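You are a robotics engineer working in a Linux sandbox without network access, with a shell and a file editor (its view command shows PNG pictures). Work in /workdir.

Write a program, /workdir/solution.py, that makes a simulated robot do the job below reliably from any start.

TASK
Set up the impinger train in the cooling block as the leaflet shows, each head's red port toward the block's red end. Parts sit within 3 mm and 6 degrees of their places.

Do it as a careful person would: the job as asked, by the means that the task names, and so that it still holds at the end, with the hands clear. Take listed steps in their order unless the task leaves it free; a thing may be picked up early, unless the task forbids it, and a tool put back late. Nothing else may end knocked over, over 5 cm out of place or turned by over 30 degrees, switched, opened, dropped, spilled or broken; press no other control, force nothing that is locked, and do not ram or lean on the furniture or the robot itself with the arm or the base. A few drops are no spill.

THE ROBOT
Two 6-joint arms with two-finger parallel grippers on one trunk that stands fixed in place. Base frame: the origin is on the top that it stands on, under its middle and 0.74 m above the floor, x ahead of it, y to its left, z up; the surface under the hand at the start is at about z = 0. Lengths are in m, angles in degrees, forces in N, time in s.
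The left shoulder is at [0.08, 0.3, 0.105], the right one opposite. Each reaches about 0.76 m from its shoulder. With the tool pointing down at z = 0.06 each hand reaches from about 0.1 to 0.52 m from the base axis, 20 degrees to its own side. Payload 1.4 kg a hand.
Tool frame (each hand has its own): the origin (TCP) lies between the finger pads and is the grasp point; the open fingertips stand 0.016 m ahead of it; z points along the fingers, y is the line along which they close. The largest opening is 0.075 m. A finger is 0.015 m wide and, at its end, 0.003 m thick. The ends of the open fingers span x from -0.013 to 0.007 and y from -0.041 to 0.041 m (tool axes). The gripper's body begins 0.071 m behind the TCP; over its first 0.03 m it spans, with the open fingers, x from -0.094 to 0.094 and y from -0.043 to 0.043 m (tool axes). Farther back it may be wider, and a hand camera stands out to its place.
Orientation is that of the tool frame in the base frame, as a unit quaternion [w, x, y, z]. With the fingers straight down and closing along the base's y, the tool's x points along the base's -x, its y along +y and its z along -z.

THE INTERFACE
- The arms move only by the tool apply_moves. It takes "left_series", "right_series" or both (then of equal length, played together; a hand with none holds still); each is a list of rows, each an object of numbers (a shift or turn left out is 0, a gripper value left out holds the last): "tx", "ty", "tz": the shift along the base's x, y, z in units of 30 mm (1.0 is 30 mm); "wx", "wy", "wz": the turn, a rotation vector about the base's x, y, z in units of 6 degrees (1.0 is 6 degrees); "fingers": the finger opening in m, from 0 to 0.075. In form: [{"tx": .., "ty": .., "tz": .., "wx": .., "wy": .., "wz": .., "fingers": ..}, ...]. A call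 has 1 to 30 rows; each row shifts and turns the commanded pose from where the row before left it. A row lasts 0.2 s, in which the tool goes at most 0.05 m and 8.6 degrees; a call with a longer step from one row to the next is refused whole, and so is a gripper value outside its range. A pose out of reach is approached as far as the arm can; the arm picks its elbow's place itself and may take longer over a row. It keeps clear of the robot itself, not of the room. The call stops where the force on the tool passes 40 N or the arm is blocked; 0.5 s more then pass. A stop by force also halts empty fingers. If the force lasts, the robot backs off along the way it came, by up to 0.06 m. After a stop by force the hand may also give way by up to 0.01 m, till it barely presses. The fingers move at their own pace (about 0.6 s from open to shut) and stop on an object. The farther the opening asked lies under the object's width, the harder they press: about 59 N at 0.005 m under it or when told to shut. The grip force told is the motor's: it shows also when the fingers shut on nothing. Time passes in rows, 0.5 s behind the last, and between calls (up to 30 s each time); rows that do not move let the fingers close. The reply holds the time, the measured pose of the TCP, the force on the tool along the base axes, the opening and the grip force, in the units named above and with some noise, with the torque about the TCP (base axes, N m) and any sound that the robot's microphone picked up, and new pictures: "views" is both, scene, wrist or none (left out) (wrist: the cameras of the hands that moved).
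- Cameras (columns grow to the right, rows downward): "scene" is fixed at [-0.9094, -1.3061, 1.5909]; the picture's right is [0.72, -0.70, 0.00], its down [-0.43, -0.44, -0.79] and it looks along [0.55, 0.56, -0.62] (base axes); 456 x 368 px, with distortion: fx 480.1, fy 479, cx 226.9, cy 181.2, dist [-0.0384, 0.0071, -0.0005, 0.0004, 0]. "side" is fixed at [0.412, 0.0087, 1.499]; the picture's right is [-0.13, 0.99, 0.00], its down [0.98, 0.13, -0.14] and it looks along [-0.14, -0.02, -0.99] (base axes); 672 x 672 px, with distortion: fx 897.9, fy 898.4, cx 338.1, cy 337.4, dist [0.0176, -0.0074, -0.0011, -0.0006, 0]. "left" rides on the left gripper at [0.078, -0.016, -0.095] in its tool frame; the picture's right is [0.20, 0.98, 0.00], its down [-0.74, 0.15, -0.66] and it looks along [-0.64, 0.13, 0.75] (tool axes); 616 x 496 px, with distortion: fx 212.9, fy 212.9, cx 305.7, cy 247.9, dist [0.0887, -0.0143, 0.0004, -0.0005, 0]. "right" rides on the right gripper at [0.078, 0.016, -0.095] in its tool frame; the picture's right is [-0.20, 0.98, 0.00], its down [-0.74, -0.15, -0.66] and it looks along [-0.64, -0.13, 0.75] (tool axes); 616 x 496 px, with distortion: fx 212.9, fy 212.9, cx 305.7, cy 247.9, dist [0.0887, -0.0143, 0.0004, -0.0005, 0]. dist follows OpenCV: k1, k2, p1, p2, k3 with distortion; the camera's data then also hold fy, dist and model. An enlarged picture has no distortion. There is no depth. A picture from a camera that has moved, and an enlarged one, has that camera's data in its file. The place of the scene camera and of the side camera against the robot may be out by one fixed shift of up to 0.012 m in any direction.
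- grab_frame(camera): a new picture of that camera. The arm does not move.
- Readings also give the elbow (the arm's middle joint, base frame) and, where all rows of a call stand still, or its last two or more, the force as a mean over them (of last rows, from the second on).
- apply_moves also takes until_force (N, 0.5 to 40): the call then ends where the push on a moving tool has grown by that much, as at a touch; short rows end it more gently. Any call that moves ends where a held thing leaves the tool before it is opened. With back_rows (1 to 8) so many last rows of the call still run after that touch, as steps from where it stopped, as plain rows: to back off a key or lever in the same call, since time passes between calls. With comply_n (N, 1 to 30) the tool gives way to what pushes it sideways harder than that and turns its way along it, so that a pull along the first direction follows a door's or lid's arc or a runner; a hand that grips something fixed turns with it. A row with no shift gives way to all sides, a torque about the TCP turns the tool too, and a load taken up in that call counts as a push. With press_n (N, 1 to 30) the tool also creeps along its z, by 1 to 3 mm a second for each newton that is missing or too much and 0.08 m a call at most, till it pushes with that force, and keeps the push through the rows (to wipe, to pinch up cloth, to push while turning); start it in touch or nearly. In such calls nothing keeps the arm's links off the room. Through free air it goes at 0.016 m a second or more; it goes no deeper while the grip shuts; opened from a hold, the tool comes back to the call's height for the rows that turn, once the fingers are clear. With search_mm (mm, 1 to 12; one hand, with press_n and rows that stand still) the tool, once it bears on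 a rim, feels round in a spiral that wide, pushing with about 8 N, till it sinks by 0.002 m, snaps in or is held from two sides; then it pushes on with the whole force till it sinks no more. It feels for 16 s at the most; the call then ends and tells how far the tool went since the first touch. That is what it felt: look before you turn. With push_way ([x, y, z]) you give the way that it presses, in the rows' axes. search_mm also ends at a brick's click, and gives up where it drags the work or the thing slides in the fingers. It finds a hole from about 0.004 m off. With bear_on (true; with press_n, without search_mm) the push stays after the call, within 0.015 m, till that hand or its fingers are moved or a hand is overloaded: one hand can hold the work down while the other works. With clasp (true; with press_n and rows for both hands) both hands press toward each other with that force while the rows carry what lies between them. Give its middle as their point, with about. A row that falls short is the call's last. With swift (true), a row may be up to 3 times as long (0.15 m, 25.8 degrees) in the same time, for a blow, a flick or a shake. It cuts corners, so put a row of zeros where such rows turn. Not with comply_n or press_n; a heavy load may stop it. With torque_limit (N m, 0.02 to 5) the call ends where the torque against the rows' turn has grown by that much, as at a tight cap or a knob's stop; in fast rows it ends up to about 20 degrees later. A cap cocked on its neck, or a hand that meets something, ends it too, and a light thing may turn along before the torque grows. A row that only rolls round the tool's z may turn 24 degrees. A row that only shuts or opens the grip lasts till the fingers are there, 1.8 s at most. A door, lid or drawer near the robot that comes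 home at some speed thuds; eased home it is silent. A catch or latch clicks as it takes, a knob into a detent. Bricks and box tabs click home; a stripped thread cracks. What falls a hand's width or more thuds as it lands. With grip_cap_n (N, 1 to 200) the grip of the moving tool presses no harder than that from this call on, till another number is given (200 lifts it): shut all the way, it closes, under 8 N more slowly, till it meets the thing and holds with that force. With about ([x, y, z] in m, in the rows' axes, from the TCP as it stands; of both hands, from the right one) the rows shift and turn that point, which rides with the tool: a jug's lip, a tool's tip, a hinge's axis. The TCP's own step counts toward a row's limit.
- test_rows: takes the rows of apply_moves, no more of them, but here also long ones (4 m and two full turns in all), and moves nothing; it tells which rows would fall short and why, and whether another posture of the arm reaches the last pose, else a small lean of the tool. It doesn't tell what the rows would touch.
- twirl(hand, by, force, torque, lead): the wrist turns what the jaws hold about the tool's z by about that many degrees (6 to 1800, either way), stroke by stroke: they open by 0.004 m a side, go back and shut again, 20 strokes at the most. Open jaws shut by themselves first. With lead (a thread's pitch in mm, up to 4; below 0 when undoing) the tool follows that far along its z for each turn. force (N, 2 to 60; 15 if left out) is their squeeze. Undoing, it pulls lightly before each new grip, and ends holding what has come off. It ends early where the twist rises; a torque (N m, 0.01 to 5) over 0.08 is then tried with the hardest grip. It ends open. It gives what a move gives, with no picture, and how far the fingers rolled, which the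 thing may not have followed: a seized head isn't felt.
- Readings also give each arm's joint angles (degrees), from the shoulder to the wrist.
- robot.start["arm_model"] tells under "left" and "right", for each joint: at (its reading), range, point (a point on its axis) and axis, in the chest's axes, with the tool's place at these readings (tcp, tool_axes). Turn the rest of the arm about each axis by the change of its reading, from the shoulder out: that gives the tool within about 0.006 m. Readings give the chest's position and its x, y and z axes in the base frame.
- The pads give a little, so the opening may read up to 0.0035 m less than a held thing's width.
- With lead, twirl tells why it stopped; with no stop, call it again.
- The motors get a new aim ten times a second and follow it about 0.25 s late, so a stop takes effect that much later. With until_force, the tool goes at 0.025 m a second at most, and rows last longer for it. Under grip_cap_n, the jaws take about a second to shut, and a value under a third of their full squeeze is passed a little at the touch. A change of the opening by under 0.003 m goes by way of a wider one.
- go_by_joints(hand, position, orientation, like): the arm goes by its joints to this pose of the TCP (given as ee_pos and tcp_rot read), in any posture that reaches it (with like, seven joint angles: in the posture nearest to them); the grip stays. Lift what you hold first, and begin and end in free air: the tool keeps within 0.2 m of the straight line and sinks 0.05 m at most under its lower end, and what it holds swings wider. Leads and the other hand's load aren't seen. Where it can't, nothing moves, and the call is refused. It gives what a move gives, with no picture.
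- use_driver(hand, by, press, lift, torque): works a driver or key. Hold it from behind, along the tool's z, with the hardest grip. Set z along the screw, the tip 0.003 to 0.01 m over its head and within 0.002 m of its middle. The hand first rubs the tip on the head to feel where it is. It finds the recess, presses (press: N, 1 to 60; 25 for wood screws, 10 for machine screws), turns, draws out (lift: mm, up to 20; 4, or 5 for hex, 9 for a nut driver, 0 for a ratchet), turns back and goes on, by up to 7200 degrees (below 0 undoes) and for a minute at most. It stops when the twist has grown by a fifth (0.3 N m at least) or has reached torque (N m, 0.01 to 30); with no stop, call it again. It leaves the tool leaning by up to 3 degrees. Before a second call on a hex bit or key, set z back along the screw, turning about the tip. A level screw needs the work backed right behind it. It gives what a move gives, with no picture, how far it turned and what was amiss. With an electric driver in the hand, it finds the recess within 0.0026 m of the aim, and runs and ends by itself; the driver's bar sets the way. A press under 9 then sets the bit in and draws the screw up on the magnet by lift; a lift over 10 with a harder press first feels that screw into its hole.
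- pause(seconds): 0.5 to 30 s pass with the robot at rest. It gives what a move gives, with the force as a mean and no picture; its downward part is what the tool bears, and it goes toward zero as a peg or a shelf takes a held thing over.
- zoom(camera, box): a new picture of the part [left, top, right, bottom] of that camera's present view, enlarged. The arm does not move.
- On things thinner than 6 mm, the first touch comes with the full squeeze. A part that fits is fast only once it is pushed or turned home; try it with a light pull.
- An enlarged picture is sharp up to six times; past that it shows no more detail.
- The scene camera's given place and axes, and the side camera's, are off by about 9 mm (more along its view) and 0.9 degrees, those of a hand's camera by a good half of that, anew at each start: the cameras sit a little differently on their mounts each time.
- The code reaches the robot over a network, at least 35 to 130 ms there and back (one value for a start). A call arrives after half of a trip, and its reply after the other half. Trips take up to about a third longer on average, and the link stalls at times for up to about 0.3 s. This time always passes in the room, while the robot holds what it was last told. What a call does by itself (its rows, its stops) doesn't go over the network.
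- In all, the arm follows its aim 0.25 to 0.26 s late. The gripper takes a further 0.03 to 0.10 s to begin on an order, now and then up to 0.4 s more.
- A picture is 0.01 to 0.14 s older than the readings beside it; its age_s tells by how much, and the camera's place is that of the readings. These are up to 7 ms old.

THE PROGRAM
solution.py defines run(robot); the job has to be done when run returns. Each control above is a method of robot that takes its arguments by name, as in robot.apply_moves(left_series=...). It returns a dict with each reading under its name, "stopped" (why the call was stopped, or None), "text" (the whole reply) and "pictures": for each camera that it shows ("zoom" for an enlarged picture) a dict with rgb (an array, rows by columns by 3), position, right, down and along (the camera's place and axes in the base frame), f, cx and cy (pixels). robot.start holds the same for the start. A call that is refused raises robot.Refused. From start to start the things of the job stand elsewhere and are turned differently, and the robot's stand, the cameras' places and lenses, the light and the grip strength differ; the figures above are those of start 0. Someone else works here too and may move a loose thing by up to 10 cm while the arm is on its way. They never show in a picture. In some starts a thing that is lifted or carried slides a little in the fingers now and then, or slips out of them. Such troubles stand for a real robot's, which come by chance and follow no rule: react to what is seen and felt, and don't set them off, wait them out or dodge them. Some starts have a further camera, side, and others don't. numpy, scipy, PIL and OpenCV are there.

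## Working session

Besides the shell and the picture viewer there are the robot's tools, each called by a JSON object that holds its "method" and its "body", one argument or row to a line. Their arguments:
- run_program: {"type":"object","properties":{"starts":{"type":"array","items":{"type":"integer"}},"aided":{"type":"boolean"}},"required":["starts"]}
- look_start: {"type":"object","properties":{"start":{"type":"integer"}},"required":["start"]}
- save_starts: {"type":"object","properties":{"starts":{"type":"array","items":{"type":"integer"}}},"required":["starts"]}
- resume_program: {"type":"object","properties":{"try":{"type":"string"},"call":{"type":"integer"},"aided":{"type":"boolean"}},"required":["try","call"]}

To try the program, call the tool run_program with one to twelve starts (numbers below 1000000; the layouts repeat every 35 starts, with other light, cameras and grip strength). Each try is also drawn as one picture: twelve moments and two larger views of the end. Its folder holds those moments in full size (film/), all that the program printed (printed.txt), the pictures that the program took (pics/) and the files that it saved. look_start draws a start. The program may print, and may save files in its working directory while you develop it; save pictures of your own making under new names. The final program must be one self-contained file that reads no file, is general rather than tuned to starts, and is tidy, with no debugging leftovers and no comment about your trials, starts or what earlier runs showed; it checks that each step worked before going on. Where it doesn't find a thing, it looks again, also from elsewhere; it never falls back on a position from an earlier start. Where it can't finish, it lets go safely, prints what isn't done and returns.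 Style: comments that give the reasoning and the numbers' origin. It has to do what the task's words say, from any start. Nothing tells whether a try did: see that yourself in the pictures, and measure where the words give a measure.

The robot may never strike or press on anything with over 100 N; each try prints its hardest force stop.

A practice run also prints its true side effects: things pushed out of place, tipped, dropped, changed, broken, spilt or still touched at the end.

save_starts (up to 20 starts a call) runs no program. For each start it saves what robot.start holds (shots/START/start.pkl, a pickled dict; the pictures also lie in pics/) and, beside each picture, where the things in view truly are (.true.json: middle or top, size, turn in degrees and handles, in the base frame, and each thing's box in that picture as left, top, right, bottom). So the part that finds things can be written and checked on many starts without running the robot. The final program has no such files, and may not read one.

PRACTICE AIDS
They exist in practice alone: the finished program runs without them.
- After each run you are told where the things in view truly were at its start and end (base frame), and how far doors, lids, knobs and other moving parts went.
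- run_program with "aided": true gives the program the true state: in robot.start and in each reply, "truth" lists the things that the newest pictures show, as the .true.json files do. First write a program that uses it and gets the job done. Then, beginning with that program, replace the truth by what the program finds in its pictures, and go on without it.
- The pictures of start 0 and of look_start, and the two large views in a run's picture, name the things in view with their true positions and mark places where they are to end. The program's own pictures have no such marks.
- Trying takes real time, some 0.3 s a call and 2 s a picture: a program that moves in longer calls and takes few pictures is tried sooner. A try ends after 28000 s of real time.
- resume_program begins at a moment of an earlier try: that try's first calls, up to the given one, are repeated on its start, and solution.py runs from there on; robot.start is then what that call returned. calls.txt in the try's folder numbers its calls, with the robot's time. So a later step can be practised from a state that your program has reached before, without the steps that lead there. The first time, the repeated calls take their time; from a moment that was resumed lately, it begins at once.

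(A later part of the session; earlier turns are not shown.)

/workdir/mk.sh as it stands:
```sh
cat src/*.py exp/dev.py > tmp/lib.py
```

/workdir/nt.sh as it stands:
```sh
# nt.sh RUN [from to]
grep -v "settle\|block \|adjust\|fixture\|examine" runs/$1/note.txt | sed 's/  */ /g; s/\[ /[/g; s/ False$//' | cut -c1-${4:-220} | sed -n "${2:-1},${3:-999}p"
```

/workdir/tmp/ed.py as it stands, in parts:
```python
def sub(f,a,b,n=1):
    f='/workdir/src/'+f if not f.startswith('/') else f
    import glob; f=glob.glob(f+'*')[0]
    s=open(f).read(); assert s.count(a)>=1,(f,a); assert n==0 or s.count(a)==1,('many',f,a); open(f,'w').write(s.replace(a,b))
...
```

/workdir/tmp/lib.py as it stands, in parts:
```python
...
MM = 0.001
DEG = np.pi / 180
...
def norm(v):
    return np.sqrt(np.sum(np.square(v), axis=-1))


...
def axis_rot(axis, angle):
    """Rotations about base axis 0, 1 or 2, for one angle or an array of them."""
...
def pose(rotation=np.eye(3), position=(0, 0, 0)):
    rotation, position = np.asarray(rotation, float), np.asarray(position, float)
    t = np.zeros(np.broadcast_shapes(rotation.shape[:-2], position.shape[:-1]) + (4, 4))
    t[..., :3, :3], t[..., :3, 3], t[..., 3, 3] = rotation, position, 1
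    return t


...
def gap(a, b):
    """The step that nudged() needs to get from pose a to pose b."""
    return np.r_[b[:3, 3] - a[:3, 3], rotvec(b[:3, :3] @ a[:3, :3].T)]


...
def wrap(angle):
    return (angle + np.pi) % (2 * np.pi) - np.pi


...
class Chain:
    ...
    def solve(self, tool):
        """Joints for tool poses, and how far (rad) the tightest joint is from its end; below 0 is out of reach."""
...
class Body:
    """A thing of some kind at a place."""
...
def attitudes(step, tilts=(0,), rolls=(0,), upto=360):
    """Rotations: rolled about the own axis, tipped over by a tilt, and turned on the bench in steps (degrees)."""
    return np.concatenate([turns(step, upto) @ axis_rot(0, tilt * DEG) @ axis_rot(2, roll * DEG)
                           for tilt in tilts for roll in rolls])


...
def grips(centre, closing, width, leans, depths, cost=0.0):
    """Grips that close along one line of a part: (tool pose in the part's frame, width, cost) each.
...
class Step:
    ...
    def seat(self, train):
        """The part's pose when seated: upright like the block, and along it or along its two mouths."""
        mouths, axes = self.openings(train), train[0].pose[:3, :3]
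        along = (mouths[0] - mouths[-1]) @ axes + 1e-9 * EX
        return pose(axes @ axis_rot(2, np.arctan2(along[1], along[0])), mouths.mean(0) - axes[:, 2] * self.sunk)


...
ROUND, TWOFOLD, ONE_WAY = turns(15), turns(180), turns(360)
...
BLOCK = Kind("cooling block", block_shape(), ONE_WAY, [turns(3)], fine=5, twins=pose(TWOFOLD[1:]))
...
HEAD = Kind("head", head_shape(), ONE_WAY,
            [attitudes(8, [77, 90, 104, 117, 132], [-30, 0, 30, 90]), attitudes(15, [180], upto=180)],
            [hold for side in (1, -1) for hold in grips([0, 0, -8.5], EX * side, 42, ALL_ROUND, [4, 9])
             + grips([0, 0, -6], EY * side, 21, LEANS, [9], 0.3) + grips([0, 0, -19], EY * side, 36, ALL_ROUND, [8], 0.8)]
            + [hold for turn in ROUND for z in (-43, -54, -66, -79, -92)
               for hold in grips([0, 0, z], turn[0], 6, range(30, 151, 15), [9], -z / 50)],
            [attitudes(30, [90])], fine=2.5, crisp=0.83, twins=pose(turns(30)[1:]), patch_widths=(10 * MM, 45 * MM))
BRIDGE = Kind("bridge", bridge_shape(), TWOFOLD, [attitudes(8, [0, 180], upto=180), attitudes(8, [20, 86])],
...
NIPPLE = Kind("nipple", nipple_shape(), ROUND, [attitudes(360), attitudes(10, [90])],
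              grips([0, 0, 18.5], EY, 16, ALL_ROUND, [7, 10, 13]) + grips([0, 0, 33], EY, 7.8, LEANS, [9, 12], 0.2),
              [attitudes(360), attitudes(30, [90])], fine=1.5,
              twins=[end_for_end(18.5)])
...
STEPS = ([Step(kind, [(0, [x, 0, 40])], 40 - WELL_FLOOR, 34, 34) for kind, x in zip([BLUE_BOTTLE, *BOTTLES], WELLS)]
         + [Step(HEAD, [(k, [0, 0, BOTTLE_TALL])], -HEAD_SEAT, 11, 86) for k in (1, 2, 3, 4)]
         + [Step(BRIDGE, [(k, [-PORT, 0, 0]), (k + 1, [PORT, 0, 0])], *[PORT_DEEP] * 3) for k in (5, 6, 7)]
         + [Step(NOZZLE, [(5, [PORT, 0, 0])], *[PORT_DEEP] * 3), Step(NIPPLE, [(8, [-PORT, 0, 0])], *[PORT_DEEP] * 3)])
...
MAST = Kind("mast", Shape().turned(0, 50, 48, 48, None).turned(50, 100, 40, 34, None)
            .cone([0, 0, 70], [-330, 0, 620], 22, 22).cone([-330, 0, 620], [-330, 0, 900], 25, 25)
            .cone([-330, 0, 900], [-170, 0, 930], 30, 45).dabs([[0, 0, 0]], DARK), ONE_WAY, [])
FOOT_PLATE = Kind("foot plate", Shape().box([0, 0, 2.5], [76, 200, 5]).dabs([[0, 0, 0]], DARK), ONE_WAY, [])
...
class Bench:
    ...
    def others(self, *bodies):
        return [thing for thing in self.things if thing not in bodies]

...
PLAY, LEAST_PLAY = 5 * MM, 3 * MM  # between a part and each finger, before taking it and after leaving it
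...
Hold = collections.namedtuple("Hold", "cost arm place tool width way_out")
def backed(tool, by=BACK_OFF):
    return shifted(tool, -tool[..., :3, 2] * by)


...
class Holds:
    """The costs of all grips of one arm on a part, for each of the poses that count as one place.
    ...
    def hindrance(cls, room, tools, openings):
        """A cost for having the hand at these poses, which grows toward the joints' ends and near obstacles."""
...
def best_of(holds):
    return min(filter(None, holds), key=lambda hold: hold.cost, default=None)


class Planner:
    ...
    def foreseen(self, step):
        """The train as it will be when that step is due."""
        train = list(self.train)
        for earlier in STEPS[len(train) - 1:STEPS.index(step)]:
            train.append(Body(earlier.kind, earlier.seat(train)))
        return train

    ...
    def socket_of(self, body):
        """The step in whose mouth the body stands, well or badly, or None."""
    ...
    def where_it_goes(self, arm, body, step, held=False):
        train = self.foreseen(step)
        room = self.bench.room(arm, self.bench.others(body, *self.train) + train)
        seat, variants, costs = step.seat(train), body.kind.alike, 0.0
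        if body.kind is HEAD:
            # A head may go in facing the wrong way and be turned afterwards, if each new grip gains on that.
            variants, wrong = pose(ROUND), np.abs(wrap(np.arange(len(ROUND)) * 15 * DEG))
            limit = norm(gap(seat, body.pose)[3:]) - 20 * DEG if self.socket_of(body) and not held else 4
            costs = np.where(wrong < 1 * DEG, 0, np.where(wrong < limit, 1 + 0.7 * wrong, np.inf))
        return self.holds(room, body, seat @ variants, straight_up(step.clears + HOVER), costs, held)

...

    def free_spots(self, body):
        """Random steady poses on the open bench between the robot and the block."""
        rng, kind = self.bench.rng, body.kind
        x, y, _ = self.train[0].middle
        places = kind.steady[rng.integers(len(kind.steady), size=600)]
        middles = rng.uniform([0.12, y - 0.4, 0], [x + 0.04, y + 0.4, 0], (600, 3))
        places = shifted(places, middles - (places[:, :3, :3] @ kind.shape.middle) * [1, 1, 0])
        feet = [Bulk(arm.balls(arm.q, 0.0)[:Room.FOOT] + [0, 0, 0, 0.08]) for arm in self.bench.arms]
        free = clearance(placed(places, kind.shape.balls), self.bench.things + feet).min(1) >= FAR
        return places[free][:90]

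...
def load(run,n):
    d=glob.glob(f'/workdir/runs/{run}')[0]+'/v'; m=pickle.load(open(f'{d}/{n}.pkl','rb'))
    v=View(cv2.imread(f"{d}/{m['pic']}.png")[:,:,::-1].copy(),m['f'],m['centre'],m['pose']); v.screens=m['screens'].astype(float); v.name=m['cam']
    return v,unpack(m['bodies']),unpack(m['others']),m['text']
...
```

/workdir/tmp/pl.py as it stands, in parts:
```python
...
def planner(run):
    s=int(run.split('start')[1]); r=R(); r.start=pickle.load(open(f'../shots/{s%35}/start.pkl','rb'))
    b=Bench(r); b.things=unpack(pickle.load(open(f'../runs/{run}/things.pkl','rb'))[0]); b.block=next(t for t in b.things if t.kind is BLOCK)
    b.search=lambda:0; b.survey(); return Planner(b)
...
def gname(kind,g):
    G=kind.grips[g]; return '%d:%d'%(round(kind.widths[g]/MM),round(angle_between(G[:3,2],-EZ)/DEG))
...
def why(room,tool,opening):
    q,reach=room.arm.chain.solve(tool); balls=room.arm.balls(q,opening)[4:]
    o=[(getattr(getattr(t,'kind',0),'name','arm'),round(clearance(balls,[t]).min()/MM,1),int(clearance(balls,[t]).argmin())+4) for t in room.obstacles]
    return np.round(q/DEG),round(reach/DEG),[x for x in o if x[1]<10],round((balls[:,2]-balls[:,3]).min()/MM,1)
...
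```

```bash
cd /workdir; sh nt.sh 015_start5 20 140 170
```

```text
 161 235 42 c106 width 30.60 [0.12 -0.39 -1.51 -0.31 -0.03 -0.01]
 163 240 42 c108 refit 0 0.93 [0.81 -1.14 -2.75 0.28 -0.39 -0.07] #164
 163 240 42 c108 INSERT 1 blue bottle cost 0.04 facing -105 [30.55 21.93 85.22 58.4 -0.12 -0.54]
 165 244 42 c110 refit 0 0.94 [-0.44 0.44 0.17 0.03 -0.19 -0.01] #165
 165 246 42 c113 refit 0 0.96 [-0.06 -0.22 0.42 -0.02 0.22 0. ]
 165 246 42 c113 measure [1. 1.21] off [1.09 1.61 50.71] tilt 0.4 arm [1.06 0.09 -0.23] yaw [] ['right#166', 'left#167', 'scene#168']
 170 256 42 c120 refit 0 0.91 [0.22 0.21 0.23 0.09 -0.07 -0.03]
 170 256 43 c120 measure [0.91 1.19] off [-0.19 -0.93 38.38] tilt 0.3 arm [1.64 0.17 0.03] yaw [] ['right#169', 'left#170', 'scene#171']
 170 256 43 c120 aim 0.95 0.35
 177 263 43 c122 in [-0.44 -0.29 0.32 0.19 -0.12 -0.2 ] [-1.6, -1.8, -1.6]
 182 271 43 c123 home [-0.79 0.31 0.1 0.06 -0.17 0.03] [-0.2, 0.7, 1.9] 
 185 277 43 c128 refit 0 0.95 [-0.31 -0.84 0.46 -0.03 0.24 0.01]
 185 277 43 c128 measure [0.99 1.17] off [0.17 -0.2 -0.13] tilt 0.1 arm [1.99 -0.53 -0.13] yaw [] ['right#172', 'left#173', 'scene#174']
 185 277 43 c128 sits 0.29 0.06
 185 277 43 c128 TAKE blue bottle [430.52 14.49 48.41] right cost 0.22 w 32 [38.57 32.62 73.67 44.13 5.8 10.05] [0. 0. 60.]
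 193 287 43 c132 again 0.89 [1.34 8.2 3.61 0.41 0.03 31.24] ['#175', '#176']
 198 292 43 c137 width 31.20 [-0.53 1.16 -1.88 0.06 0.11 -0.1 ]
 201 297 43 c139 refit 0 0.91 [1.8 -0.18 -2.71 0.75 -0.33 -0.44] #177
 201 297 43 c139 INSERT 2 blue bottle cost 0.08 facing -135 [25.99 7.94 104.53 49.16 -23.71 -52.47]
 205 304 44 c141 refit 0 0.84 [0.31 0.23 -0.4 -0.07 -0.04 0.04] #178
 205 307 44 c143 refit 0 0.86 [0.16 -0.01 -0.16 0.04 -0.3 -0.03]
 205 307 44 c143 measure [0.89 1.24] off [1.07 3.08 48.76] tilt 0.7 arm [0.7 1.33 0.06] yaw [] ['right#179', 'scene#180']
 214 321 44 c151 refit 0 0.84 [-0.74 0.36 0.46 0.05 -0.11 -0.03]
 214 321 44 c151 measure [0.86 1.23] off [0.61 -1.26 38.82] tilt 0.1 arm [0.53 0.72 0.31] yaw [] ['right#181', 'left#182', 'scene#183']
 214 321 44 c151 aim 1.40 0.13
 221 330 44 c154 in [-0.13 0.34 -1.65 -0.08 0.16 0.02] [0.4, -0.9, 0.2]
 227 337 44 c155 home [0.27 0.47 0.14 -0.11 0.17 0.13] [0.5, 0.9, 3.4] 
 229 343 45 c160 refit 0 0.89 [-0.08 -0.05 0.47 -0.17 -0.08 0.1 ]
 229 343 45 c160 measure [0.92 1.24] off [0.26 0.09 -0.14] tilt 0.1 arm [1.32 -0.29 0.04] yaw [] ['right#184', 'left#185', 'scene#186']
 229 343 45 c160 sits 0.31 0.05
 229 343 45 c160 TAKE yellow bottle [316.24 51.17 49.2 ] right cost 0.22 w 32 [51.53 20.69 91.33 38.87 5.93 10.89] [0. 0. 60.]
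 239 352 45 c163 again 0.84 [0.98 5.08 3.12 0.66 0.13 10.62] ['#187']
 245 357 45 c168 width 30.60 [0.56 1.23 -1.27 -0.08 0.19 -0.08]
 247 362 45 c170 refit 0 1.00 [0.68 -0.28 -2.85 0.39 -0.55 -0.22] #188
 247 362 45 c170 INSERT 3 yellow bottle cost 0.08 facing 165 [15.29 5.37 107.17 51.49 -24.89 -56.97]
 253 372 46 c172 refit 0.40 0.77 [0.62 -0.36 0.37 -0.16 0.19 0.07] #189
 253 373 46 c173 refit 0 0.83 [0.21 -0.22 0.25 0.03 0.15 -0.02] #190
 253 373 46 c173 measure [0.87 1.21] off [2.29 2.73 51.11] tilt 0.1 arm [0.82 1.56 0.35] yaw [] ['right#191']
 263 389 47 c179 refit 0 0.86 [-0.08 0.25 -0.76 0.06 -0.18 -0.04]
 263 389 47 c179 measure [0.87 1.25] off [-0.62 0.57 39.28] tilt 0.1 arm [0.96 1.26 0.53] yaw [] ['right#192', 'left#193']
 263 389 47 c179 aim 0.85 0.09
 271 399 47 c182 in [-0.24 -0.95 0.85 0.24 -0.11 0.14] [0.6, 1.6, 0.8]
 276 408 47 c183 home [-0.49 -0.42 0.15 0.39 -0.02 0.2 ] [1.4, 0.8, 4.9] 
 279 412 47 c187 refit 0 0.85 [-0.52 0.13 0.59 0.28 -0.28 -0.16]
 279 412 47 c187 measure [0.88 1.27] off [0.11 -0.33 -0.12] tilt 0.1 arm [1.12 0.07 0.58] yaw [] ['right#194', 'left#195']
 279 412 47 c187 sits 0.37 0.08
 279 412 47 c187 TAKE orange bottle [325.54 -200.98 50.8 ] right cost 0.04 w 32 [20.21 1.49 111.08 52.62 -1.64 -3.38] [0. 0. 60.]
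 282 417 48 c190 again 0.90 [-1.47 3.89 0.21 0.27 -0.03 1.06] ['#196', '#197']
 288 423 48 c196 width 30.80 [-0.95 0.18 -0.88 0.09 0.04 0.07]
 291 428 48 c198 refit 0 0.90 [0.13 0.2 -1.88 0.46 -0.37 -0.12] #198
 291 428 48 c198 INSERT 4 orange bottle cost 0.00 facing -120 [-2.77 9.6 100.75 55.23 -2.5 -11.91]
 293 433 48 c200 refit 0 0.86 [0.11 0.06 0.16 -0.1 0.13 0.03] #199
 293 437 48 c203 refit 0 0.89 [0.07 -0.1 0.08 0.05 0.07 -0.01]
 293 438 48 c203 measure [0.91 1.29] off [-2.37 1.07 49.98] tilt 0.2 arm [0.94 0.59 0.37] yaw [] ['right#200', 'side#201', 'left#202']
 301 453 48 c214 refit 0 0.86 [0.18 0.22 0.23 0.11 -0.02 -0.03]
 301 454 49 c214 measure [0.87 1.3 ] off [0.16 -1.39 39.28] tilt 0.3 arm [1.24 0.07 0.35] yaw [] ['right#203', 'left#204', 'side#205']
 301 454 49 c214 aim 1.40 0.27
 308 461 49 c216 in [0.46 0.2 -2.97 -0.1 0.37 0.12] [2.0, 0.3, 0.7]
 313 468 49 c217 home [0.1 0.28 -0.3 -0.01 0.13 0.03] [1.1, -0.3, 1.5] 
 315 473 49 c222 refit 0.40 0.79 [-0.52 -0.19 0.16 -0.04 -0.1 0.01]
 315 473 49 c222 measure [0.81 1.23] off [0.25 -0.03 -0.14] tilt 0.0 arm [1.36 -1.04 0.17] yaw [] ['right#206', 'left#207', 'scene#208']
 315 473 49 c222 sits 0.28 0.01
 315 473 49 c222 TAKE head [491.12 -334. 17.16] right cost 3.82 w 42 [-7.44 29.4 90.91 47.63 8.21 36.44] [0. 0. 60.]
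 320 480 50 c225 again 0.84 [-1.61 0.13 -0.29 0.58 -0.1 -0.15] ['#209', '#210']
 326 486 50 c230 width 41.60 [-0.09 0.93 -0.88 0.28 0.18 -0.09]
 328 490 50 c232 refit 0 0.89 [-1.28 0.91 -0.32 -0.27 -0.06 0.32] #211
 328 490 50 c232 INSERT 5 head cost 3.61 facing 150 [57.28 22.91 118.03 29.03 -74.84 100.53]
 345 516 52 c237 refit 0 1.11 [-0.06 -0.03 -0.21 0.06 0.05 0.01] #212
 345 519 52 c240 refit 0 1.05 [0.01 -0. -0.02 -0.05 0.08 0.01]
 345 519 52 c240 measure [1.06 1.02] off [0.26 -0.48 96.72] tilt 149.7 arm [1.7 -0.37 -0.85] yaw [] ['right#213', 'side#214', 'scene#215']
 354 538 52 c248 refit 0 1.05 [0.22 0.01 0.07 -0.01 -0.11 -0.01]
 354 538 52 c248 measure [1.05 0.73] off [-0.72 1.08 14.71] tilt 150.6 arm [1.91 0.39 -1.35] yaw [] ['right#216', 'side#217', 'left#218']
 354 538 52 c248 aim 1.29 0.28
 362 551 52 c251 in [0.57 -2.2 -0.73 0.11 0.16 -0.41] [0.0, 0.0, 0.5]
 364 556 52 c252 home [0.57 0.28 0.78 -0.27 -0.85 0.11] [-0.4, -1.2, 0.5] 
 367 562 53 c257 refit 0 1.09 [-0.74 0.29 0.27 -0.07 -1.12 -0.14]
 367 562 53 c257 measure [1.09 0.85] off [0.38 0.03 0.13] tilt 150.0 arm [2.31 -0.04 -1.03] yaw [] ['right#219', 'left#220', 'side#221']
 367 562 53 c257 sits 0.40 150.04
 367 562 53 c257 TAKE head [379.39 -104.89 78.56] left cost 3.27 w 42 [-57.46 24.15 82.86 31.63 19.01 20.28] [0. 0. 100.]
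 379 575 54 c261 again 1.03 [-1.97 0.07 -0.29 -0.08 -0.16 -0.08] ['#222']
 386 581 54 c268 width 41.60 [0.85 -0.97 1.19 -0.31 -0.06 -0.09]
 390 587 54 c270 refit 0 0.93 [-1.23 0.24 0.43 -0.54 -0.1 0.11] #223
 390 587 54 c270 INSERT 5 head cost 2.78 facing 105 [-48.14 23.95 83.19 31.29 -19.39 -19.54]
 393 593 54 c272 refit 0 1.00 [0.72 -0.31 -0.26 0.03 0.09 0.12] #224
 393 596 54 c274 refit 0 1.00 [-0.07 -0.24 -0.31 0.18 -0.23 0.21]
 393 596 54 c274 measure [0.99 1.07] off [-0.3 -0.17 101.34] tilt 105.2 arm [-0.34 0.21 0.98] yaw [] ['left#225', 'scene#226']
 401 612 55 c281 refit 0 0.99 [1.1 -0.43 0.4 -0.15 -0.28 -0.35]
 401 612 55 c281 measure [0.98 0.95] off [1.17 -0.38 14.95] tilt 105.1 arm [1.15 0.16 0.59] yaw [] ['left#227', 'right#228']
 401 612 55 c281 aim 1.37 0.38
 408 621 55 c283 in [-1.07 1.17 2.09 -0.02 -0.15 0.33] [-2.0, 1.6, -0.9]
 411 626 55 c284 home [0. -1.16 -0.67 -0.24 -0.21 -0. ] [-1.0, 0.3, 0.5] 
 414 631 55 c289 refit 0 1.03 [0.78 0.73 -2.25 0.19 0.4 -0.23]
 414 632 55 c289 measure [1.02 1.03] off [0.44 0.25 -0.03] tilt 105.1 arm [1.22 -0.05 0.95] yaw [] ['left#229', 'right#230', 'scene#231']
 414 632 55 c289 sits 0.51 105.08
 414 632 55 c289 TAKE head [379.36 -104.64 78.37] left cost 3.47 w 42 [-46.06 15.61 104.87 2.81 -24.78 -15.23] [0. 0. 100.]
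 416 637 56 c292 again 1.15 [-1.2 -0.22 -1.24 -0.02 0.05 0.1 ] ['#232', '#233']
 424 646 56 c299 width 41.60 [0.27 -1.11 0.38 0.17 0.15 0.11]
 427 652 56 c301 refit 0 0.87 [-1.02 0.13 0.45 0.77 -0.72 -1.18] #234
 427 652 56 c301 INSERT 5 head cost 2.61 facing 75 [-40.38 28.57 81.67 33.22 -50.25 -47.58]
 430 660 56 c303 refit 0 1.02 [0.03 -0.14 0.03 -0.09 0.15 -0.06] #235
 430 662 56 c305 refit 0 0.99 [-0.03 0.16 -0.11 -0.19 0.12 -0.14]
 430 662 57 c305 measure [0.98 1.04] off [-1.32 0.33 106.84] tilt 75.6 arm [0.48 0.64 1.1 ] yaw [] ['left#236', 'right#237']
 436 674 57 c312 refit 0 1.04 [0.02 0.06 0.32 0.1 0.57 0.01]
 436 674 57 c312 measure [1.03 0.99] off [1.5 -0.73 15.58] tilt 74.9 arm [2.61 1.42 0.79] yaw [] ['left#238', 'right#239']
 436 674 57 c312 aim 1.63 0.58
 443 686 57 c315 in [-0.26 -0.36 5.28 -0.69 -0.03 -0.03] [0.2, 0.4, -1.1]
 444 690 57 c318 refit 0 1.06 [0.33 0.03 -0.55 0.08 -0.06 -0.17]
 444 690 57 c318 measure [1.05 1.01] off [-1.3 0.23 16.5 ] tilt 74.3 arm [1.51 0.67 1.08] yaw [] ['left#240', 'right#241']
 444 690 57 c318 aim 1.38 0.32
 451 702 57 c321 in [-0.56 0.53 -2.43 0.36 0.25 0.04] [-3.6, 1.6, -1.5]
 453 706 57 c322 home [0.4 -0.81 0.05 -0.05 -0.06 0.06] [-0.2, 0.0, 0.4] 
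 456 711 57 c327 refit 0 1.07 [0.72 -0.07 -1.38 0.58 0.06 0.32]
 456 712 57 c327 measure [1.07 0.91] off [0.4 -0.32 0.02] tilt 74.3 arm [2.15 1.11 0.91] yaw [] ['left#242', 'right#243', 'side#244']
 456 712 57 c327 sits 0.51 74.29
 456 712 58 c327 TAKE head [379.32 -105.32 78.36] right cost 0.89 w 42 [19.52 4.52 106.51 38.99 35.38 44.99] [0. 0. 100.]
 467 723 59 c331 again 1.14 [-3.08 2.45 0.43 -0.04 -0.01 -0.04] ['#245', '#246']
 472 729 59 c336 width 41.60 [0.82 -0.24 -1.6 -0.05 0.21 -0.19]
 476 739 59 c338 refit 0 1.01 [0.27 -0.83 -0.25 0.07 -0.69 0.23] #247
 476 739 59 c338 INSERT 5 head cost 0.37 facing 0 [38.54 0.02 112.47 30.21 -25.68 -29.74]
 480 746 59 c340 refit 0 0.95 [-0.4 0.47 0.2 -0.26 -0.02 -0.14] #248
 480 748 59 c342 refit 0 0.94 [0.02 -0. 0.12 -0.12 0.07 -0.15]
```

```bash
cd /workdir/tmp; cat > t30.py <<'E'
from pl import *
P=planner('016_start0'); a=P.bench.arms[1]; c=a.chain
print(c.low/DEG,c.high/DEG,c.foot)
for z in (0.01,0.06,0.12,0.135,0.15,0.165,0.18,0.2,0.23):
    print(z,[ (r,int(c.solve(pose(c.DOWN,c.foot*[1,1,0]+[r,0,z]))[0][3]/DEG),int(c.solve(pose(c.DOWN,c.foot*[1,1,0]+[r,0,z]))[1]/DEG)) for r in (0.1,0.15,0.2,0.25,0.3,0.35,0.4,0.45,0.5)])
E
python3 t30.py; for s in 0 1 2 3 6 7 8 9 10 11 12 13; do python3 - <<E
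from lib import *
T,A=pickle.load(open('../runs/016_start$s/things.pkl','rb'))
print($s,[(n,p[:2,3]) for n,p in T if n in('cooling block','leaflet','fittings rack')],A[0][0][3]/DEG,A[1][0][3]/DEG)
E
done
```

```text
[-148.  -88.    2.  -88.  -88. -118.] [173. 118. 175.  88.  88. 118.] [ 0.06 -0.3   0.1 ]
0.01 [(0.1, 54, 21), (0.15, 49, 33), (0.2, 48, 39), (0.25, 49, 38), (0.3, 52, 35), (0.35, 57, 30), (0.4, 64, 23), (0.45, 76, 11), (0.5, 91, -27)]
0.06 [(0.1, 67, 20), (0.15, 62, 25), (0.2, 60, 27), (0.25, 60, 27), (0.3, 63, 24), (0.35, 67, 20), (0.4, 75, 12), (0.45, 91, -3), (0.5, 96, -34)]
0.12 [(0.1, 81, 6), (0.15, 76, 11), (0.2, 74, 13), (0.25, 74, 13), (0.3, 76, 11), (0.35, 81, 6), (0.4, 90, -2), (0.45, 104, -25), (0.5, 102, -46)]
0.135 [(0.1, 84, 3), (0.15, 80, 7), (0.2, 78, 9), (0.25, 77, 10), (0.3, 79, 8), (0.35, 84, 3), (0.4, 95, -7), (0.45, 105, -28), (0.5, 103, -49)]
0.15 [(0.1, 88, 0), (0.15, 83, 4), (0.2, 81, 6), (0.25, 81, 6), (0.3, 83, 4), (0.35, 88, 0), (0.4, 101, -13), (0.45, 107, -32), (0.5, 104, -53)]
0.165 [(0.1, 91, -3), (0.15, 86, 1), (0.2, 84, 3), (0.25, 84, 3), (0.3, 87, 0), (0.35, 92, -4), (0.4, 111, -23), (0.45, 108, -35), (0.5, 106, -57)]
0.18 [(0.1, 94, -6), (0.15, 90, -2), (0.2, 88, 0), (0.25, 88, 0), (0.3, 90, -2), (0.35, 97, -9), (0.4, 112, -24), (0.45, 109, -39), (0.5, 107, -61)]
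0.2 [(0.1, 98, -10), (0.15, 94, -6), (0.2, 92, -4), (0.25, 93, -5), (0.3, 96, -8), (0.35, 104, -16), (0.4, 114, -26), (0.45, 111, -45), (0.5, 108, -66)]
0.23 [(0.1, 104, -16), (0.15, 101, -13), (0.2, 99, -11), (0.25, 100, -12), (0.3, 105, -17), (0.35, 120, -32), (0.4, 116, -35), (0.45, 113, -54), (0.5, 111, -75)]
0 [('cooling block', array([ 0.38, -0.01])), ('leaflet', array([0.54, 0.04])), ('fittings rack', array([ 0.25, -0.01]))] 1.8278575473981962 -1.0480121012583081
1 [('cooling block', array([ 0.38, -0.21])), ('leaflet', array([ 0.52, -0.24])), ('fittings rack', array([ 0.25, -0.21]))] 0.4151265649936839 1.7377396156535805
2 [('cooling block', array([ 0.38, -0.11])), ('leaflet', array([ 0.5 , -0.14])), ('fittings rack', array([ 0.25, -0.11]))] -0.18850651919761624 3.7310222482958664
3 [('cooling block', array([ 0.38, -0.06])), ('leaflet', array([ 0.53, -0.06])), ('fittings rack', array([ 0.25, -0.06]))] -0.020418852816008044 -2.8819595172481542
6 [('cooling block', array([ 0.38, -0.11])), ('leaflet', array([ 0.53, -0.06])), ('fittings rack', array([ 0.25, -0.11]))] 2.529511256139951 -2.1126026836968927
7 [('cooling block', array([ 0.38, -0.31])), ('leaflet', array([ 0.53, -0.27])), ('fittings rack', array([-0.1 , -0.23]))] -0.13911349086685268 2.403177090980378
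8 [('cooling block', array([ 0.38, -0.01])), ('leaflet', array([0.54, 0.04])), ('fittings rack', array([ 0.23, -0.03]))] 2.836649509811923 -1.6064796924200708
9 [('cooling block', array([ 0.38, -0.21])), ('leaflet', array([ 0.53, -0.24])), ('fittings rack', array([ 0.25, -0.21]))] -4.057120210071994 0.9255025281281483
10 [('cooling block', array([ 0.38, -0.11])), ('leaflet', array([ 0.46, -0.06])), ('fittings rack', array([ 0.25, -0.11]))] 0.5724221457755718 -2.8689446951308692
11 [('cooling block', array([ 0.33, -0.06])), ('leaflet', array([ 0.49, -0.04])), ('fittings rack', array([ 0.2 , -0.06]))] 1.5079350558470273 3.9059399342971033
12 [('cooling block', array([ 0.38, -0.11])), ('leaflet', array([ 0.53, -0.07])), ('fittings rack', array([ 0.25, -0.11]))] -2.0188879809164777 1.6779496100914422
13 [('cooling block', array([ 0.38, -0.21])), ('leaflet', array([ 0.51, -0.13])), ('fittings rack', array([ 0.25, -0.21]))] -3.5636740255568853 -2.0688823737905335
```

```bash
cd /workdir; cp -r src tmp/src_bak1; cat tmp/ed.py; cat > tmp/p1.py <<'E'
from ed import *
sub('30_','''[attitudes(30, [90])], fine=2.5, crisp=0.83''','''[attitudes(30, [90], [0, 180])], fine=2.5, crisp=0.83''')
sub('70_','''            # A head may go in facing the wrong way and be turned afterwards, if each new grip gains on that.
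            variants, wrong = pose(ROUND), np.abs(wrap(np.arange(len(ROUND)) * 15 * DEG))
            limit = norm(gap(seat, body.pose)[3:]) - 20 * DEG if self.socket_of(body) and not held else 4
            costs = np.where(wrong < 1 * DEG, 0, np.where(wrong < limit, 1 + 0.7 * wrong, np.inf))
''','''            # A head may go in facing the wrong way and be turned afterwards.
            variants, wrong = pose(ROUND), np.abs(wrap(np.arange(len(ROUND)) * 15 * DEG))
            costs = np.where(wrong < 1 * DEG, 0, 0.5 + 0.2 * wrong)
''')
sub('70_','''    def free_spots(self, body):''','''    def askew(self, head):
        """The angle by which a seated head's red port misses the block's red end."""
        return gap(self.train[0].pose, head.pose)[5]

    def twist(self, head):
        """The Hold with which to turn a seated head all or part of the way, or None. Its place is where that ends."""
        wrong, square = self.askew(head), np.isin(np.round(HEAD.widths / MM), (21, 42))
        angles = np.r_[2 * np.pi * np.sign(wrong), 0, wrong * np.array([0.2, 0.35, 0.5, 0.65, 0.8])] - wrong
        left = np.abs(wrap(wrong + angles))
        places = head.pose @ pose(axis_rot(2, angles[:, None] * np.linspace(0, 1, 9)))
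        tools, widths, holds = places[:, :, None] @ HEAD.grips[square], HEAD.widths[square], []
        for arm in self.bench.arms:
            room = self.bench.room(arm, self.bench.others(head))
            cost = np.max([Holds.hindrance(room, poses, widths + 2 * play).max(1)
                           for poses, play in ((tools, 0), (tools[:, ::8], LEAST_PLAY), (backed(tools[:, ::8]), LEAST_PLAY))], axis=0)
            cost += (self.holds(room, head, head.pose[None], None).base[0] + HEAD.grip_costs)[square]
            cost += np.where(left < 0.1 * DEG, 0, 0.8 + 0.5 * left)[:, None] + 0.1 * np.abs(angles)[:, None]
            turn, grip = np.unravel_index(cost.argmin(), cost.shape)
            if np.isfinite(cost.min()):
                holds.append(Hold(cost.min(), arm, places[turn, -1], tools[turn, 0, grip], widths[grip], angles[turn]))
        return best_of(holds)

    def free_spots(self, body):''')
E
cd tmp; python3 p1.py; cd ..; sh mk.sh; cat > tmp/t31.py <<'E'
from pl import *
P=planner('016_start0'); b=P.bench
for y in (-0.33,-0.21,-0.11,0,0.1,0.21):
  b.block.pose[1,3]=y; b.things=[t for t in b.things if t.kind in (MAST,FOOT_PLATE,BLOCK)]; P.train[:]=[b.block]; b.unknown=[]
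  tr=P.foreseen(STEPS[-1]); tr.append(Body(NIPPLE,STEPS[-1].seat(tr))); base=list(b.things)
  t0=time.time()
  for k in (5,6,7,8):
    b.things=base+tr[1:k+1]; h=tr[k]; seat=h.pose.copy(); o=''
    for w in (-150,-90,-45,45,90,150,180):
        h.pose=seat@pose(axis_rot(2,w*DEG)); s=[]
        while abs(P.askew(h))>.05 and len(s)<6:
            H=P.twist(h)
            if not H: s.append('X'); break
            h.pose=H.place; s.append('%s%d:%d'%(H.arm.side[0],H.width/MM,round(P.askew(h)/DEG)))
        o+=' |%d '%w+' '.join(s)
    b.things=base+tr[1:]; h.pose=seat@pose(axis_rot(2,7*DEG)); H=P.twist(h); h.pose=seat
    print(y,k,o,'  FULL',H and ('%.1f'%H.cost,H.arm.side,H.width,np.round(H.arm.chain.solve(H.tool)[0]/DEG)))
  print(time.time()-t0)
E
cd tmp; python3 t31.py
```

```text
def sub(f,a,b,n=1):
    f='/workdir/src/'+f if not f.startswith('/') else f
    import glob; f=glob.glob(f+'*')[0]
    s=open(f).read(); assert s.count(a)>=1,(f,a); assert n==0 or s.count(a)==1,('many',f,a); open(f,'w').write(s.replace(a,b))
def between(f,a,b,new):
    f='/workdir/src/'+f if not f.startswith('/') else f
    import glob; f=glob.glob(f+'*')[0]
    s=open(f).read(); i=s.index(a); j=len(s) if b is None else s.index(b,i); open(f,'w').write(s[:i]+new+s[j:])
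-0.33 5  |-150 r42:-98 l42:0 |-90 l42:0 |-45 r42:0 |45 r42:0 |90 r42:0 |150 l42:75 r42:0 |180 r42:144 l42:72 r42:0   FULL ('3.6', 'left', np.float64(0.021), array([-50.,  37., 102., -49., -33.,  -0.]))
-0.33 6  |-150 r42:-120 r21:-42 r42:0 |-90 r21:-45 r42:0 |-45 r42:0 |45 r42:0 |90 r21:58 r42:0 |150 r42:120 r21:60 r42:0 |180 r42:117 r21:59 r42:0   FULL None
-0.33 7  |-150 r42:-120 r21:-60 r42:0 |-90 r42:0 |-45 r42:0 |45 r42:0 |90 r21:45 r42:0 |150 r42:98 r21:34 r42:0 |180 r42:117 r21:41 r42:0   FULL None
-0.33 8  |-150 r21:-75 r42:0 |-90 r42:0 |-45 r42:0 |45 r42:0 |90 r21:0 |150 r42:98 r21:0 |180 r42:90 r21:0   FULL ('2.7', 'right', np.float64(0.042), array([-46.,  -7., 163., -66.,  53.,   0.]))
15.490503787994385
-0.21 5  |-150 r42:-98 l42:0 |-90 l42:0 |-45 l42:0 |45 r42:0 |90 r42:0 |150 l42:98 r42:0 |180 l42:63 r42:0   FULL ('2.2', 'right', np.float64(0.042), array([ 49.,  -4., 160., -67., -43.,  -0.]))
-0.21 6  |-150 r42:-98 l42:0 |-90 l42:0 |-45 r42:0 |45 r42:0 |90 r42:0 |150 l42:98 r42:0 |180 r42:144 l42:94 r42:0   FULL ('3.0', 'left', np.float64(0.042), array([ -73.,   58.,   46.,   59.,   59., -109.]))
-0.21 7  |-150 r42:-120 r42:-96 r21:-48 r42:0 |-90 r21:-45 r42:0 |-45 r42:0 |45 r42:0 |90 r21:58 r42:0 |150 r42:120 r21:60 r42:0 |180 r42:117 r21:59 r42:0   FULL None
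-0.21 8  |-150 r42:-120 r21:-60 r42:0 |-90 r21:-58 r42:0 |-45 r42:0 |45 r42:0 |90 r21:45 r42:0 |150 r42:120 r21:42 r42:0 |180 r42:117 r21:41 r42:0   FULL ('3.4', 'right', np.float64(0.042), array([-12., -39., 161., -16.,  18.,   5.]))
15.249642848968506
-0.11 5  |-150 r42:-75 l42:0 |-90 l42:0 |-45 l42:0 |45 r42:0 |90 r42:0 |150 l42:75 r42:0 |180 l42:90 r42:0   FULL ('2.1', 'right', np.float64(0.042), array([ 61.,  13., 142., -64., -55.,  -0.]))
-0.11 6  |-150 r42:-98 l42:0 |-90 l42:0 |-45 l42:0 |45 r42:0 |90 r42:0 |150 l42:98 r42:0 |180 l42:90 r42:0   FULL ('1.8', 'right', np.float64(0.042), array([ 55.,   1., 156., -67., -48.,  -0.]))
-0.11 7  |-150 r42:-98 r21:0 |-90 r21:0 |-45 r42:0 |45 r42:0 |90 r42:0 |150 l42:120 r21:78 r42:0 |180 r42:144 l42:115 r21:92 r42:0   FULL ('3.2', 'left', np.float64(0.042), array([ -72.,   48.,   65.,   49.,   58., -111.]))
-0.11 8  |-150 r42:-98 r21:-34 r42:0 |-90 r21:-31 r42:0 |-45 r42:0 |45 r42:0 |90 r42:0 |150 r42:120 r21:60 r42:0 |180 r42:144 r21:72 r42:0   FULL ('3.3', 'right', np.float64(0.042), array([ 22., -35., 160., -19., -15.,  -4.]))
15.448626518249512
0 5  |-150 r42:-98 l42:0 |-90 l42:0 |-45 l42:0 |45 r42:0 |90 r42:0 |150 l42:98 r42:0 |180 l42:90 r42:0   FULL ('2.1', 'left', np.float64(0.042), array([-55.,   3., 153., -67.,  62.,   0.]))
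0 6  |-150 r42:-75 l42:0 |-90 l42:0 |-45 l42:0 |45 r42:0 |90 r42:0 |150 l42:75 r42:0 |180 l42:90 r42:0   FULL ('1.9', 'right', np.float64(0.042), array([ 65.,  19., 133., -62., -58.,  -0.]))
0 7  |-150 r42:-75 l42:0 |-90 l42:0 |-45 l42:0 |45 r42:0 |90 r42:0 |150 l42:75 r42:0 |180 l42:90 r42:0   FULL ('1.8', 'right', np.float64(0.042), array([ 59.,   8., 148., -66., -52.,  -0.]))
0 8  |-150 r42:-98 r21:0 |-90 l42:-18 r42:0 |-45 l42:0 |45 r42:0 |90 r42:0 |150 l42:98 r42:0 |180 l42:117 l42:94 r42:0   FULL ('2.4', 'right', np.float64(0.042), array([ 49.,  -4., 160., -67., -43.,  -0.]))
8.440396070480347
0.1 5  |-150 r42:-120 l21:-78 l42:0 |-90 l42:0 |-45 l42:0 |45 l42:0 |90 l21:31 l42:0 |150 l42:98 l21:34 l42:0 |180 l42:117 l42:94 l21:33 l42:0   FULL ('3.1', 'right', np.float64(0.042), array([ 73.,  46.,  86., -42., -66.,  -0.]))
0.1 6  |-150 r42:-75 l42:0 |-90 l42:0 |-45 l42:0 |45 l42:0 |90 r42:0 |150 l42:98 r42:0 |180 l42:90 r42:0   FULL ('1.9', 'right', np.float64(0.042), array([ 70.,  34., 108., -52., -63.,  -0.]))
0.1 7  |-150 r42:-98 l42:0 |-90 l42:0 |-45 l42:0 |45 r42:0 |90 r42:0 |150 l42:75 r42:0 |180 l42:90 r42:0   FULL ('1.9', 'right', np.float64(0.042), array([ 67.,  23., 126., -59., -60.,  -0.]))
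0.1 8  |-150 r42:-75 l42:0 |-90 l42:0 |-45 l42:0 |45 r42:0 |90 r42:0 |150 l42:75 r42:0 |180 l42:90 r42:0   FULL ('2.3', 'right', np.float64(0.042), array([ 62.,  13., 142., -64., -55.,  -0.]))
7.050730466842651
0.21 5  |-150 l42:-120 l21:-42 l42:0 |-90 l21:-45 l42:0 |-45 l42:0 |45 l42:0 |90 l21:58 l42:0 |150 l42:120 l21:60 l42:0 |180 l42:117 l21:59 l42:0   FULL None
0.21 6  |-150 l42:-120 l21:-60 l42:0 |-90 l21:-58 l42:0 |-45 l42:0 |45 l42:0 |90 l21:45 l42:0 |150 l42:120 l21:42 l42:0 |180 l42:117 l21:41 l42:0   FULL ('2.9', 'right', np.float64(0.042), array([ 74.,  55.,  70., -35., -67.,  -0.]))
0.21 7  |-150 r42:-75 l42:0 |-90 l42:0 |-45 l42:0 |45 l42:0 |90 r42:0 |150 l42:98 r42:0 |180 l42:90 r42:0   FULL ('2.8', 'right', np.float64(0.042), array([ 72.,  41.,  96., -47., -65.,  -0.]))
0.21 8  |-150 r42:-98 l42:0 |-90 l42:0 |-45 l42:0 |45 r42:0 |90 r42:0 |150 l42:98 r42:0 |180 l42:90 r42:0   FULL ('2.3', 'left', np.float64(0.042), array([-55.,   3., 153., -67.,  62.,   0.]))
7.311762571334839
```

```bash
cd /workdir/tmp; cat > t32.py <<'E'
from pl import *
P=planner('016_start0'); b=P.bench
y=-.33
b.block.pose[1,3]=y; b.things=[t for t in b.things if t.kind in (MAST,FOOT_PLATE,BLOCK)]; P.train[:]=[b.block]; b.unknown=[]
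tr=P.foreseen(STEPS[-1]); tr.append(Body(NIPPLE,STEPS[-1].seat(tr))); b.things+=tr[1:]
h=tr[6]; room=b.room(b.arms[1],b.others(h))
for g in range(len(HEAD.grips)):
    if HEAD.widths[g]>.02:
        t=h.pose@HEAD.grips[g]
        if b.arms[1].chain.solve(t)[1]>0: print(gname(HEAD,g),t[:3,3],why(room,t,HEAD.widths[g]+.006),why(room,backed(t),HEAD.widths[g]+.006)[1:3])
E
python3 t32.py
```

```text
42:0 [ 0.38 -0.3   0.13] (array([ 1., 20., 80., 80., -0., -1.]), 8, [('blue bottle', np.float64(8.1), 108), ('bridge', np.float64(-12.6), 91), ('bridge', np.float64(-12.6), 151)], np.float64(111.4)) (-1, [('bridge', np.float64(-5.8), 62), ('bridge', np.float64(-5.8), 122)])
42:0 [ 0.38 -0.3   0.13] (array([ 1., 20., 79., 81., -0., -1.]), 7, [('bridge', np.float64(-9.9), 86), ('bridge', np.float64(-9.9), 146)], np.float64(116.4)) (-3, [('bridge', np.float64(-5.1), 57), ('bridge', np.float64(-5.1), 117)])
42:15 [ 0.38 -0.29  0.13] (array([ 1.,  5., 98., 62., -0., -1.]), 26, [('blue bottle', np.float64(8.0), 106), ('bridge', np.float64(-10.7), 92), ('bridge', np.float64(-10.7), 152)], np.float64(110.4)) (17, [('bridge', np.float64(-5.8), 64), ('bridge', np.float64(-5.8), 124)])
42:15 [ 0.38 -0.29  0.13] (array([ 1.,  5., 97., 63., -0., -1.]), 25, [('blue bottle', np.float64(9.7), 106), ('bridge', np.float64(-11.0), 87), ('bridge', np.float64(-11.0), 147)], np.float64(115.3)) (16, [('bridge', np.float64(-4.6), 55), ('bridge', np.float64(-4.6), 115)])
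42:30 [ 0.38 -0.29  0.13] (array([  1.,  -8., 114.,  44.,  -1.,  -1.]), 44, [('blue bottle', np.float64(7.9), 106), ('bridge', np.float64(-9.7), 88), ('bridge', np.float64(-9.7), 148)], np.float64(110.3)) (35, [('bridge', np.float64(-0.7), 70), ('bridge', np.float64(-0.7), 130)])
42:30 [ 0.37 -0.29  0.13] (array([  1.,  -9., 114.,  45.,  -1.,  -1.]), 43, [('blue bottle', np.float64(9.3), 106), ('bridge', np.float64(-11.8), 88), ('bridge', np.float64(-11.8), 148)], np.float64(114.6)) (34, [('bridge', np.float64(2.4), 65), ('bridge', np.float64(2.4), 125)])
42:45 [ 0.38 -0.29  0.13] (array([  1., -21., 130.,  26.,  -1.,  -1.]), 45, [('blue bottle', np.float64(8.3), 106), ('bridge', np.float64(-11.7), 89), ('bridge', np.float64(-11.7), 149)], np.float64(110.9)) (37, [('bridge', np.float64(9.4), 60), ('bridge', np.float64(9.4), 120)])
42:45 [ 0.37 -0.29  0.13] (array([  1., -22., 130.,  27.,  -1.,  -1.]), 45, [('blue bottle', np.float64(9.2), 106), ('bridge', np.float64(-8.4), 85), ('bridge', np.float64(-8.4), 145)], np.float64(114.4)) (36, [])
42:60 [ 0.37 -0.29  0.13] (array([  2., -32., 146.,   6.,  -1.,  -1.]), 29, [('blue bottle', np.float64(9.1), 106), ('bridge', np.float64(-8.6), 85), ('bridge', np.float64(-8.6), 145)], np.float64(82.9)) (25, [])
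42:60 [ 0.37 -0.29  0.13] (array([  2., -33., 146.,   7.,  -1.,  -1.]), 29, [('blue bottle', np.float64(9.4), 106), ('bridge', np.float64(-4.5), 85), ('bridge', np.float64(-4.5), 145)], np.float64(85.4)) (24, [])
42:75 [ 0.37 -0.29  0.12] (array([  2., -39., 161., -18.,  -2.,  -0.]), 14, [('bridge', np.float64(-0.2), 85), ('bridge', np.float64(-0.2), 145)], np.float64(47.3)) (12, [])
42:75 [ 0.37 -0.29  0.13] (array([  2., -41., 162., -16.,  -2.,  -0.]), 13, [('bridge', np.float64(1.6), 80), ('bridge', np.float64(1.6), 140)], np.float64(48.6)) (12, [])
21:15 [ 0.38 -0.29  0.13] (array([ 16.,  14.,  90.,  80., -14.,  73.]), 8, [('blue bottle', np.float64(6.7), 50), ('bridge', np.float64(6.3), 153), ('nozzle', np.float64(3.1), 159)], np.float64(117.7)) (-1, [('bridge', np.float64(6.8), 125)])
21:0 [ 0.38 -0.3   0.13] (array([ 9., 11., 90., 79., -0., 81.]), 9, [('blue bottle', np.float64(7.9), 106), ('bridge', np.float64(6.5), 150)], np.float64(118.9)) (0, [])
21:15 [ 0.38 -0.3   0.13] (array([ 0., 10., 90., 80., 15., 90.]), 8, [('blue bottle', np.float64(6.8), 46), ('bridge', np.float64(6.5), 150), ('bridge', np.float64(9.3), 141)], np.float64(117.8)) (-1, [('bridge', np.float64(9.4), 106)])
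36:45 [ 0.38 -0.29  0.12] (array([ 27.,  28.,  91.,  85., -39.,  55.]), 3, [('blue bottle', np.float64(5.4), 155), ('blue bottle', np.float64(4.9), 114), ('head', np.float64(-6.1), 24), ('bridge', np.float64(-2.0), 26), ('nozzle', np.float64(-13.3), 38)], np.float64(84.5)) (-8, [])
36:30 [ 0.38 -0.29  0.12] (array([ 22.,  20.,  93.,  80., -28.,  65.]), 8, [('blue bottle', np.float64(4.9), 113), ('head', np.float64(6.9), 23), ('bridge', np.float64(1.0), 25), ('nozzle', np.float64(-14.4), 24)], np.float64(103.1)) (-2, [('nozzle', np.float64(9.3), 95)])
36:15 [ 0.38 -0.29  0.12] (array([ 16.,  14.,  93.,  77., -14.,  73.]), 11, [('blue bottle', np.float64(4.9), 113), ('bridge', np.float64(6.0), 25), ('nozzle', np.float64(-0.7), 23)], np.float64(103.7)) (2, [])
36:0 [ 0.38 -0.3   0.12] (array([ 9., 11., 94., 76., -0., 81.]), 12, [('blue bottle', np.float64(4.9), 108)], np.float64(104.9)) (3, [])
36:15 [ 0.38 -0.3   0.12] (array([ 0., 10., 93., 77., 15., 89.]), 11, [('blue bottle', np.float64(4.9), 112)], np.float64(103.8)) (2, [])
36:30 [ 0.38 -0.3   0.12] (array([-8., 12., 93., 80., 30., 99.]), 8, [('blue bottle', np.float64(4.9), 52), ('bridge', np.float64(5.9), 31), ('bridge', np.float64(-0.2), 45), ('nipple', np.float64(3.0), 45)], np.float64(103.2)) (-2, [])
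36:45 [ 0.38 -0.3   0.12] (array([-15.,  17.,  91.,  87.,  43., 111.]), 1, [('blue bottle', np.float64(4.9), 57), ('orange bottle', np.float64(1.5), 45), ('head', np.float64(-11.5), 45), ('bridge', np.float64(-2.2), 31), ('bridge', np.float64(-12.6), 44), ('nipple', np.float64(-7.9), 45)], np.float64(103.2)) (-10, [('nipple', np.float64(5.7), 45)])
21:15 [ 0.38 -0.3   0.13] (array([-15.,  13.,  91.,  79.,  15., -75.]), 9, [('blue bottle', np.float64(6.7), 50), ('bridge', np.float64(6.3), 92), ('bridge', np.float64(4.7), 27)], np.float64(117.7)) (-1, [('bridge', np.float64(6.8), 65)])
21:0 [ 0.38 -0.3   0.13] (array([ -7.,  11.,  91.,  79.,  -0., -83.]), 9, [('blue bottle', np.float64(7.9), 46), ('bridge', np.float64(6.5), 90)], np.float64(118.9)) (0, [])
21:15 [ 0.38 -0.29  0.13] (array([  1.,  10.,  90.,  80., -15., -92.]), 8, [('blue bottle', np.float64(6.8), 46), ('bridge', np.float64(9.3), 141), ('bridge', np.float64(6.5), 90)], np.float64(117.8)) (-2, [('bridge', np.float64(9.4), 106)])
36:45 [ 0.38 -0.3   0.12] (array([-25.,  26.,  93.,  84.,  40., -56.]), 4, [('blue bottle', np.float64(4.9), 54), ('yellow bottle', np.float64(5.4), 95), ('orange bottle', np.float64(-5.6), 27), ('head', np.float64(-6.1), 29), ('head', np.float64(-19.7), 37), ('bridge', np.float64(-2.0), 31), ('bridge', np.float64(-37.7), 38), ('nipple', np.float64(-6.9), 39)], np.float64(84.5)) (-6, [('head', np.float64(-5.7), 22), ('bridge', np.float64(-9.7), 24), ('nipple', np.float64(-11.0), 22)])
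36:30 [ 0.38 -0.3   0.12] (array([-21.,  19.,  94.,  79.,  28., -66.]), 9, [('blue bottle', np.float64(4.9), 53), ('head', np.float64(6.9), 23), ('head', np.float64(-2.3), 27), ('bridge', np.float64(1.0), 30), ('bridge', np.float64(-16.9), 37), ('nipple', np.float64(6.8), 37)], np.float64(103.1)) (0, [('bridge', np.float64(5.3), 27), ('nipple', np.float64(8.7), 27)])
36:15 [ 0.38 -0.3   0.12] (array([-15.,  14.,  94.,  76.,  15., -75.]), 12, [('blue bottle', np.float64(4.9), 53), ('bridge', np.float64(6.0), 30), ('bridge', np.float64(-8.1), 27)], np.float64(103.7)) (3, [])
36:0 [ 0.38 -0.3   0.12] (array([ -7.,  11.,  94.,  76.,  -0., -83.]), 12, [('blue bottle', np.float64(4.9), 48)], np.float64(104.9)) (3, [])
36:15 [ 0.38 -0.29  0.12] (array([  1.,  10.,  93.,  77., -15., -91.]), 11, [('blue bottle', np.float64(4.9), 52)], np.float64(103.8)) (1, [])
36:30 [ 0.38 -0.29  0.12] (array([  10.,   13.,   92.,   81.,  -30., -101.]), 7, [('blue bottle', np.float64(4.9), 52), ('bridge', np.float64(5.9), 31)], np.float64(103.2)) (-3, [])
```

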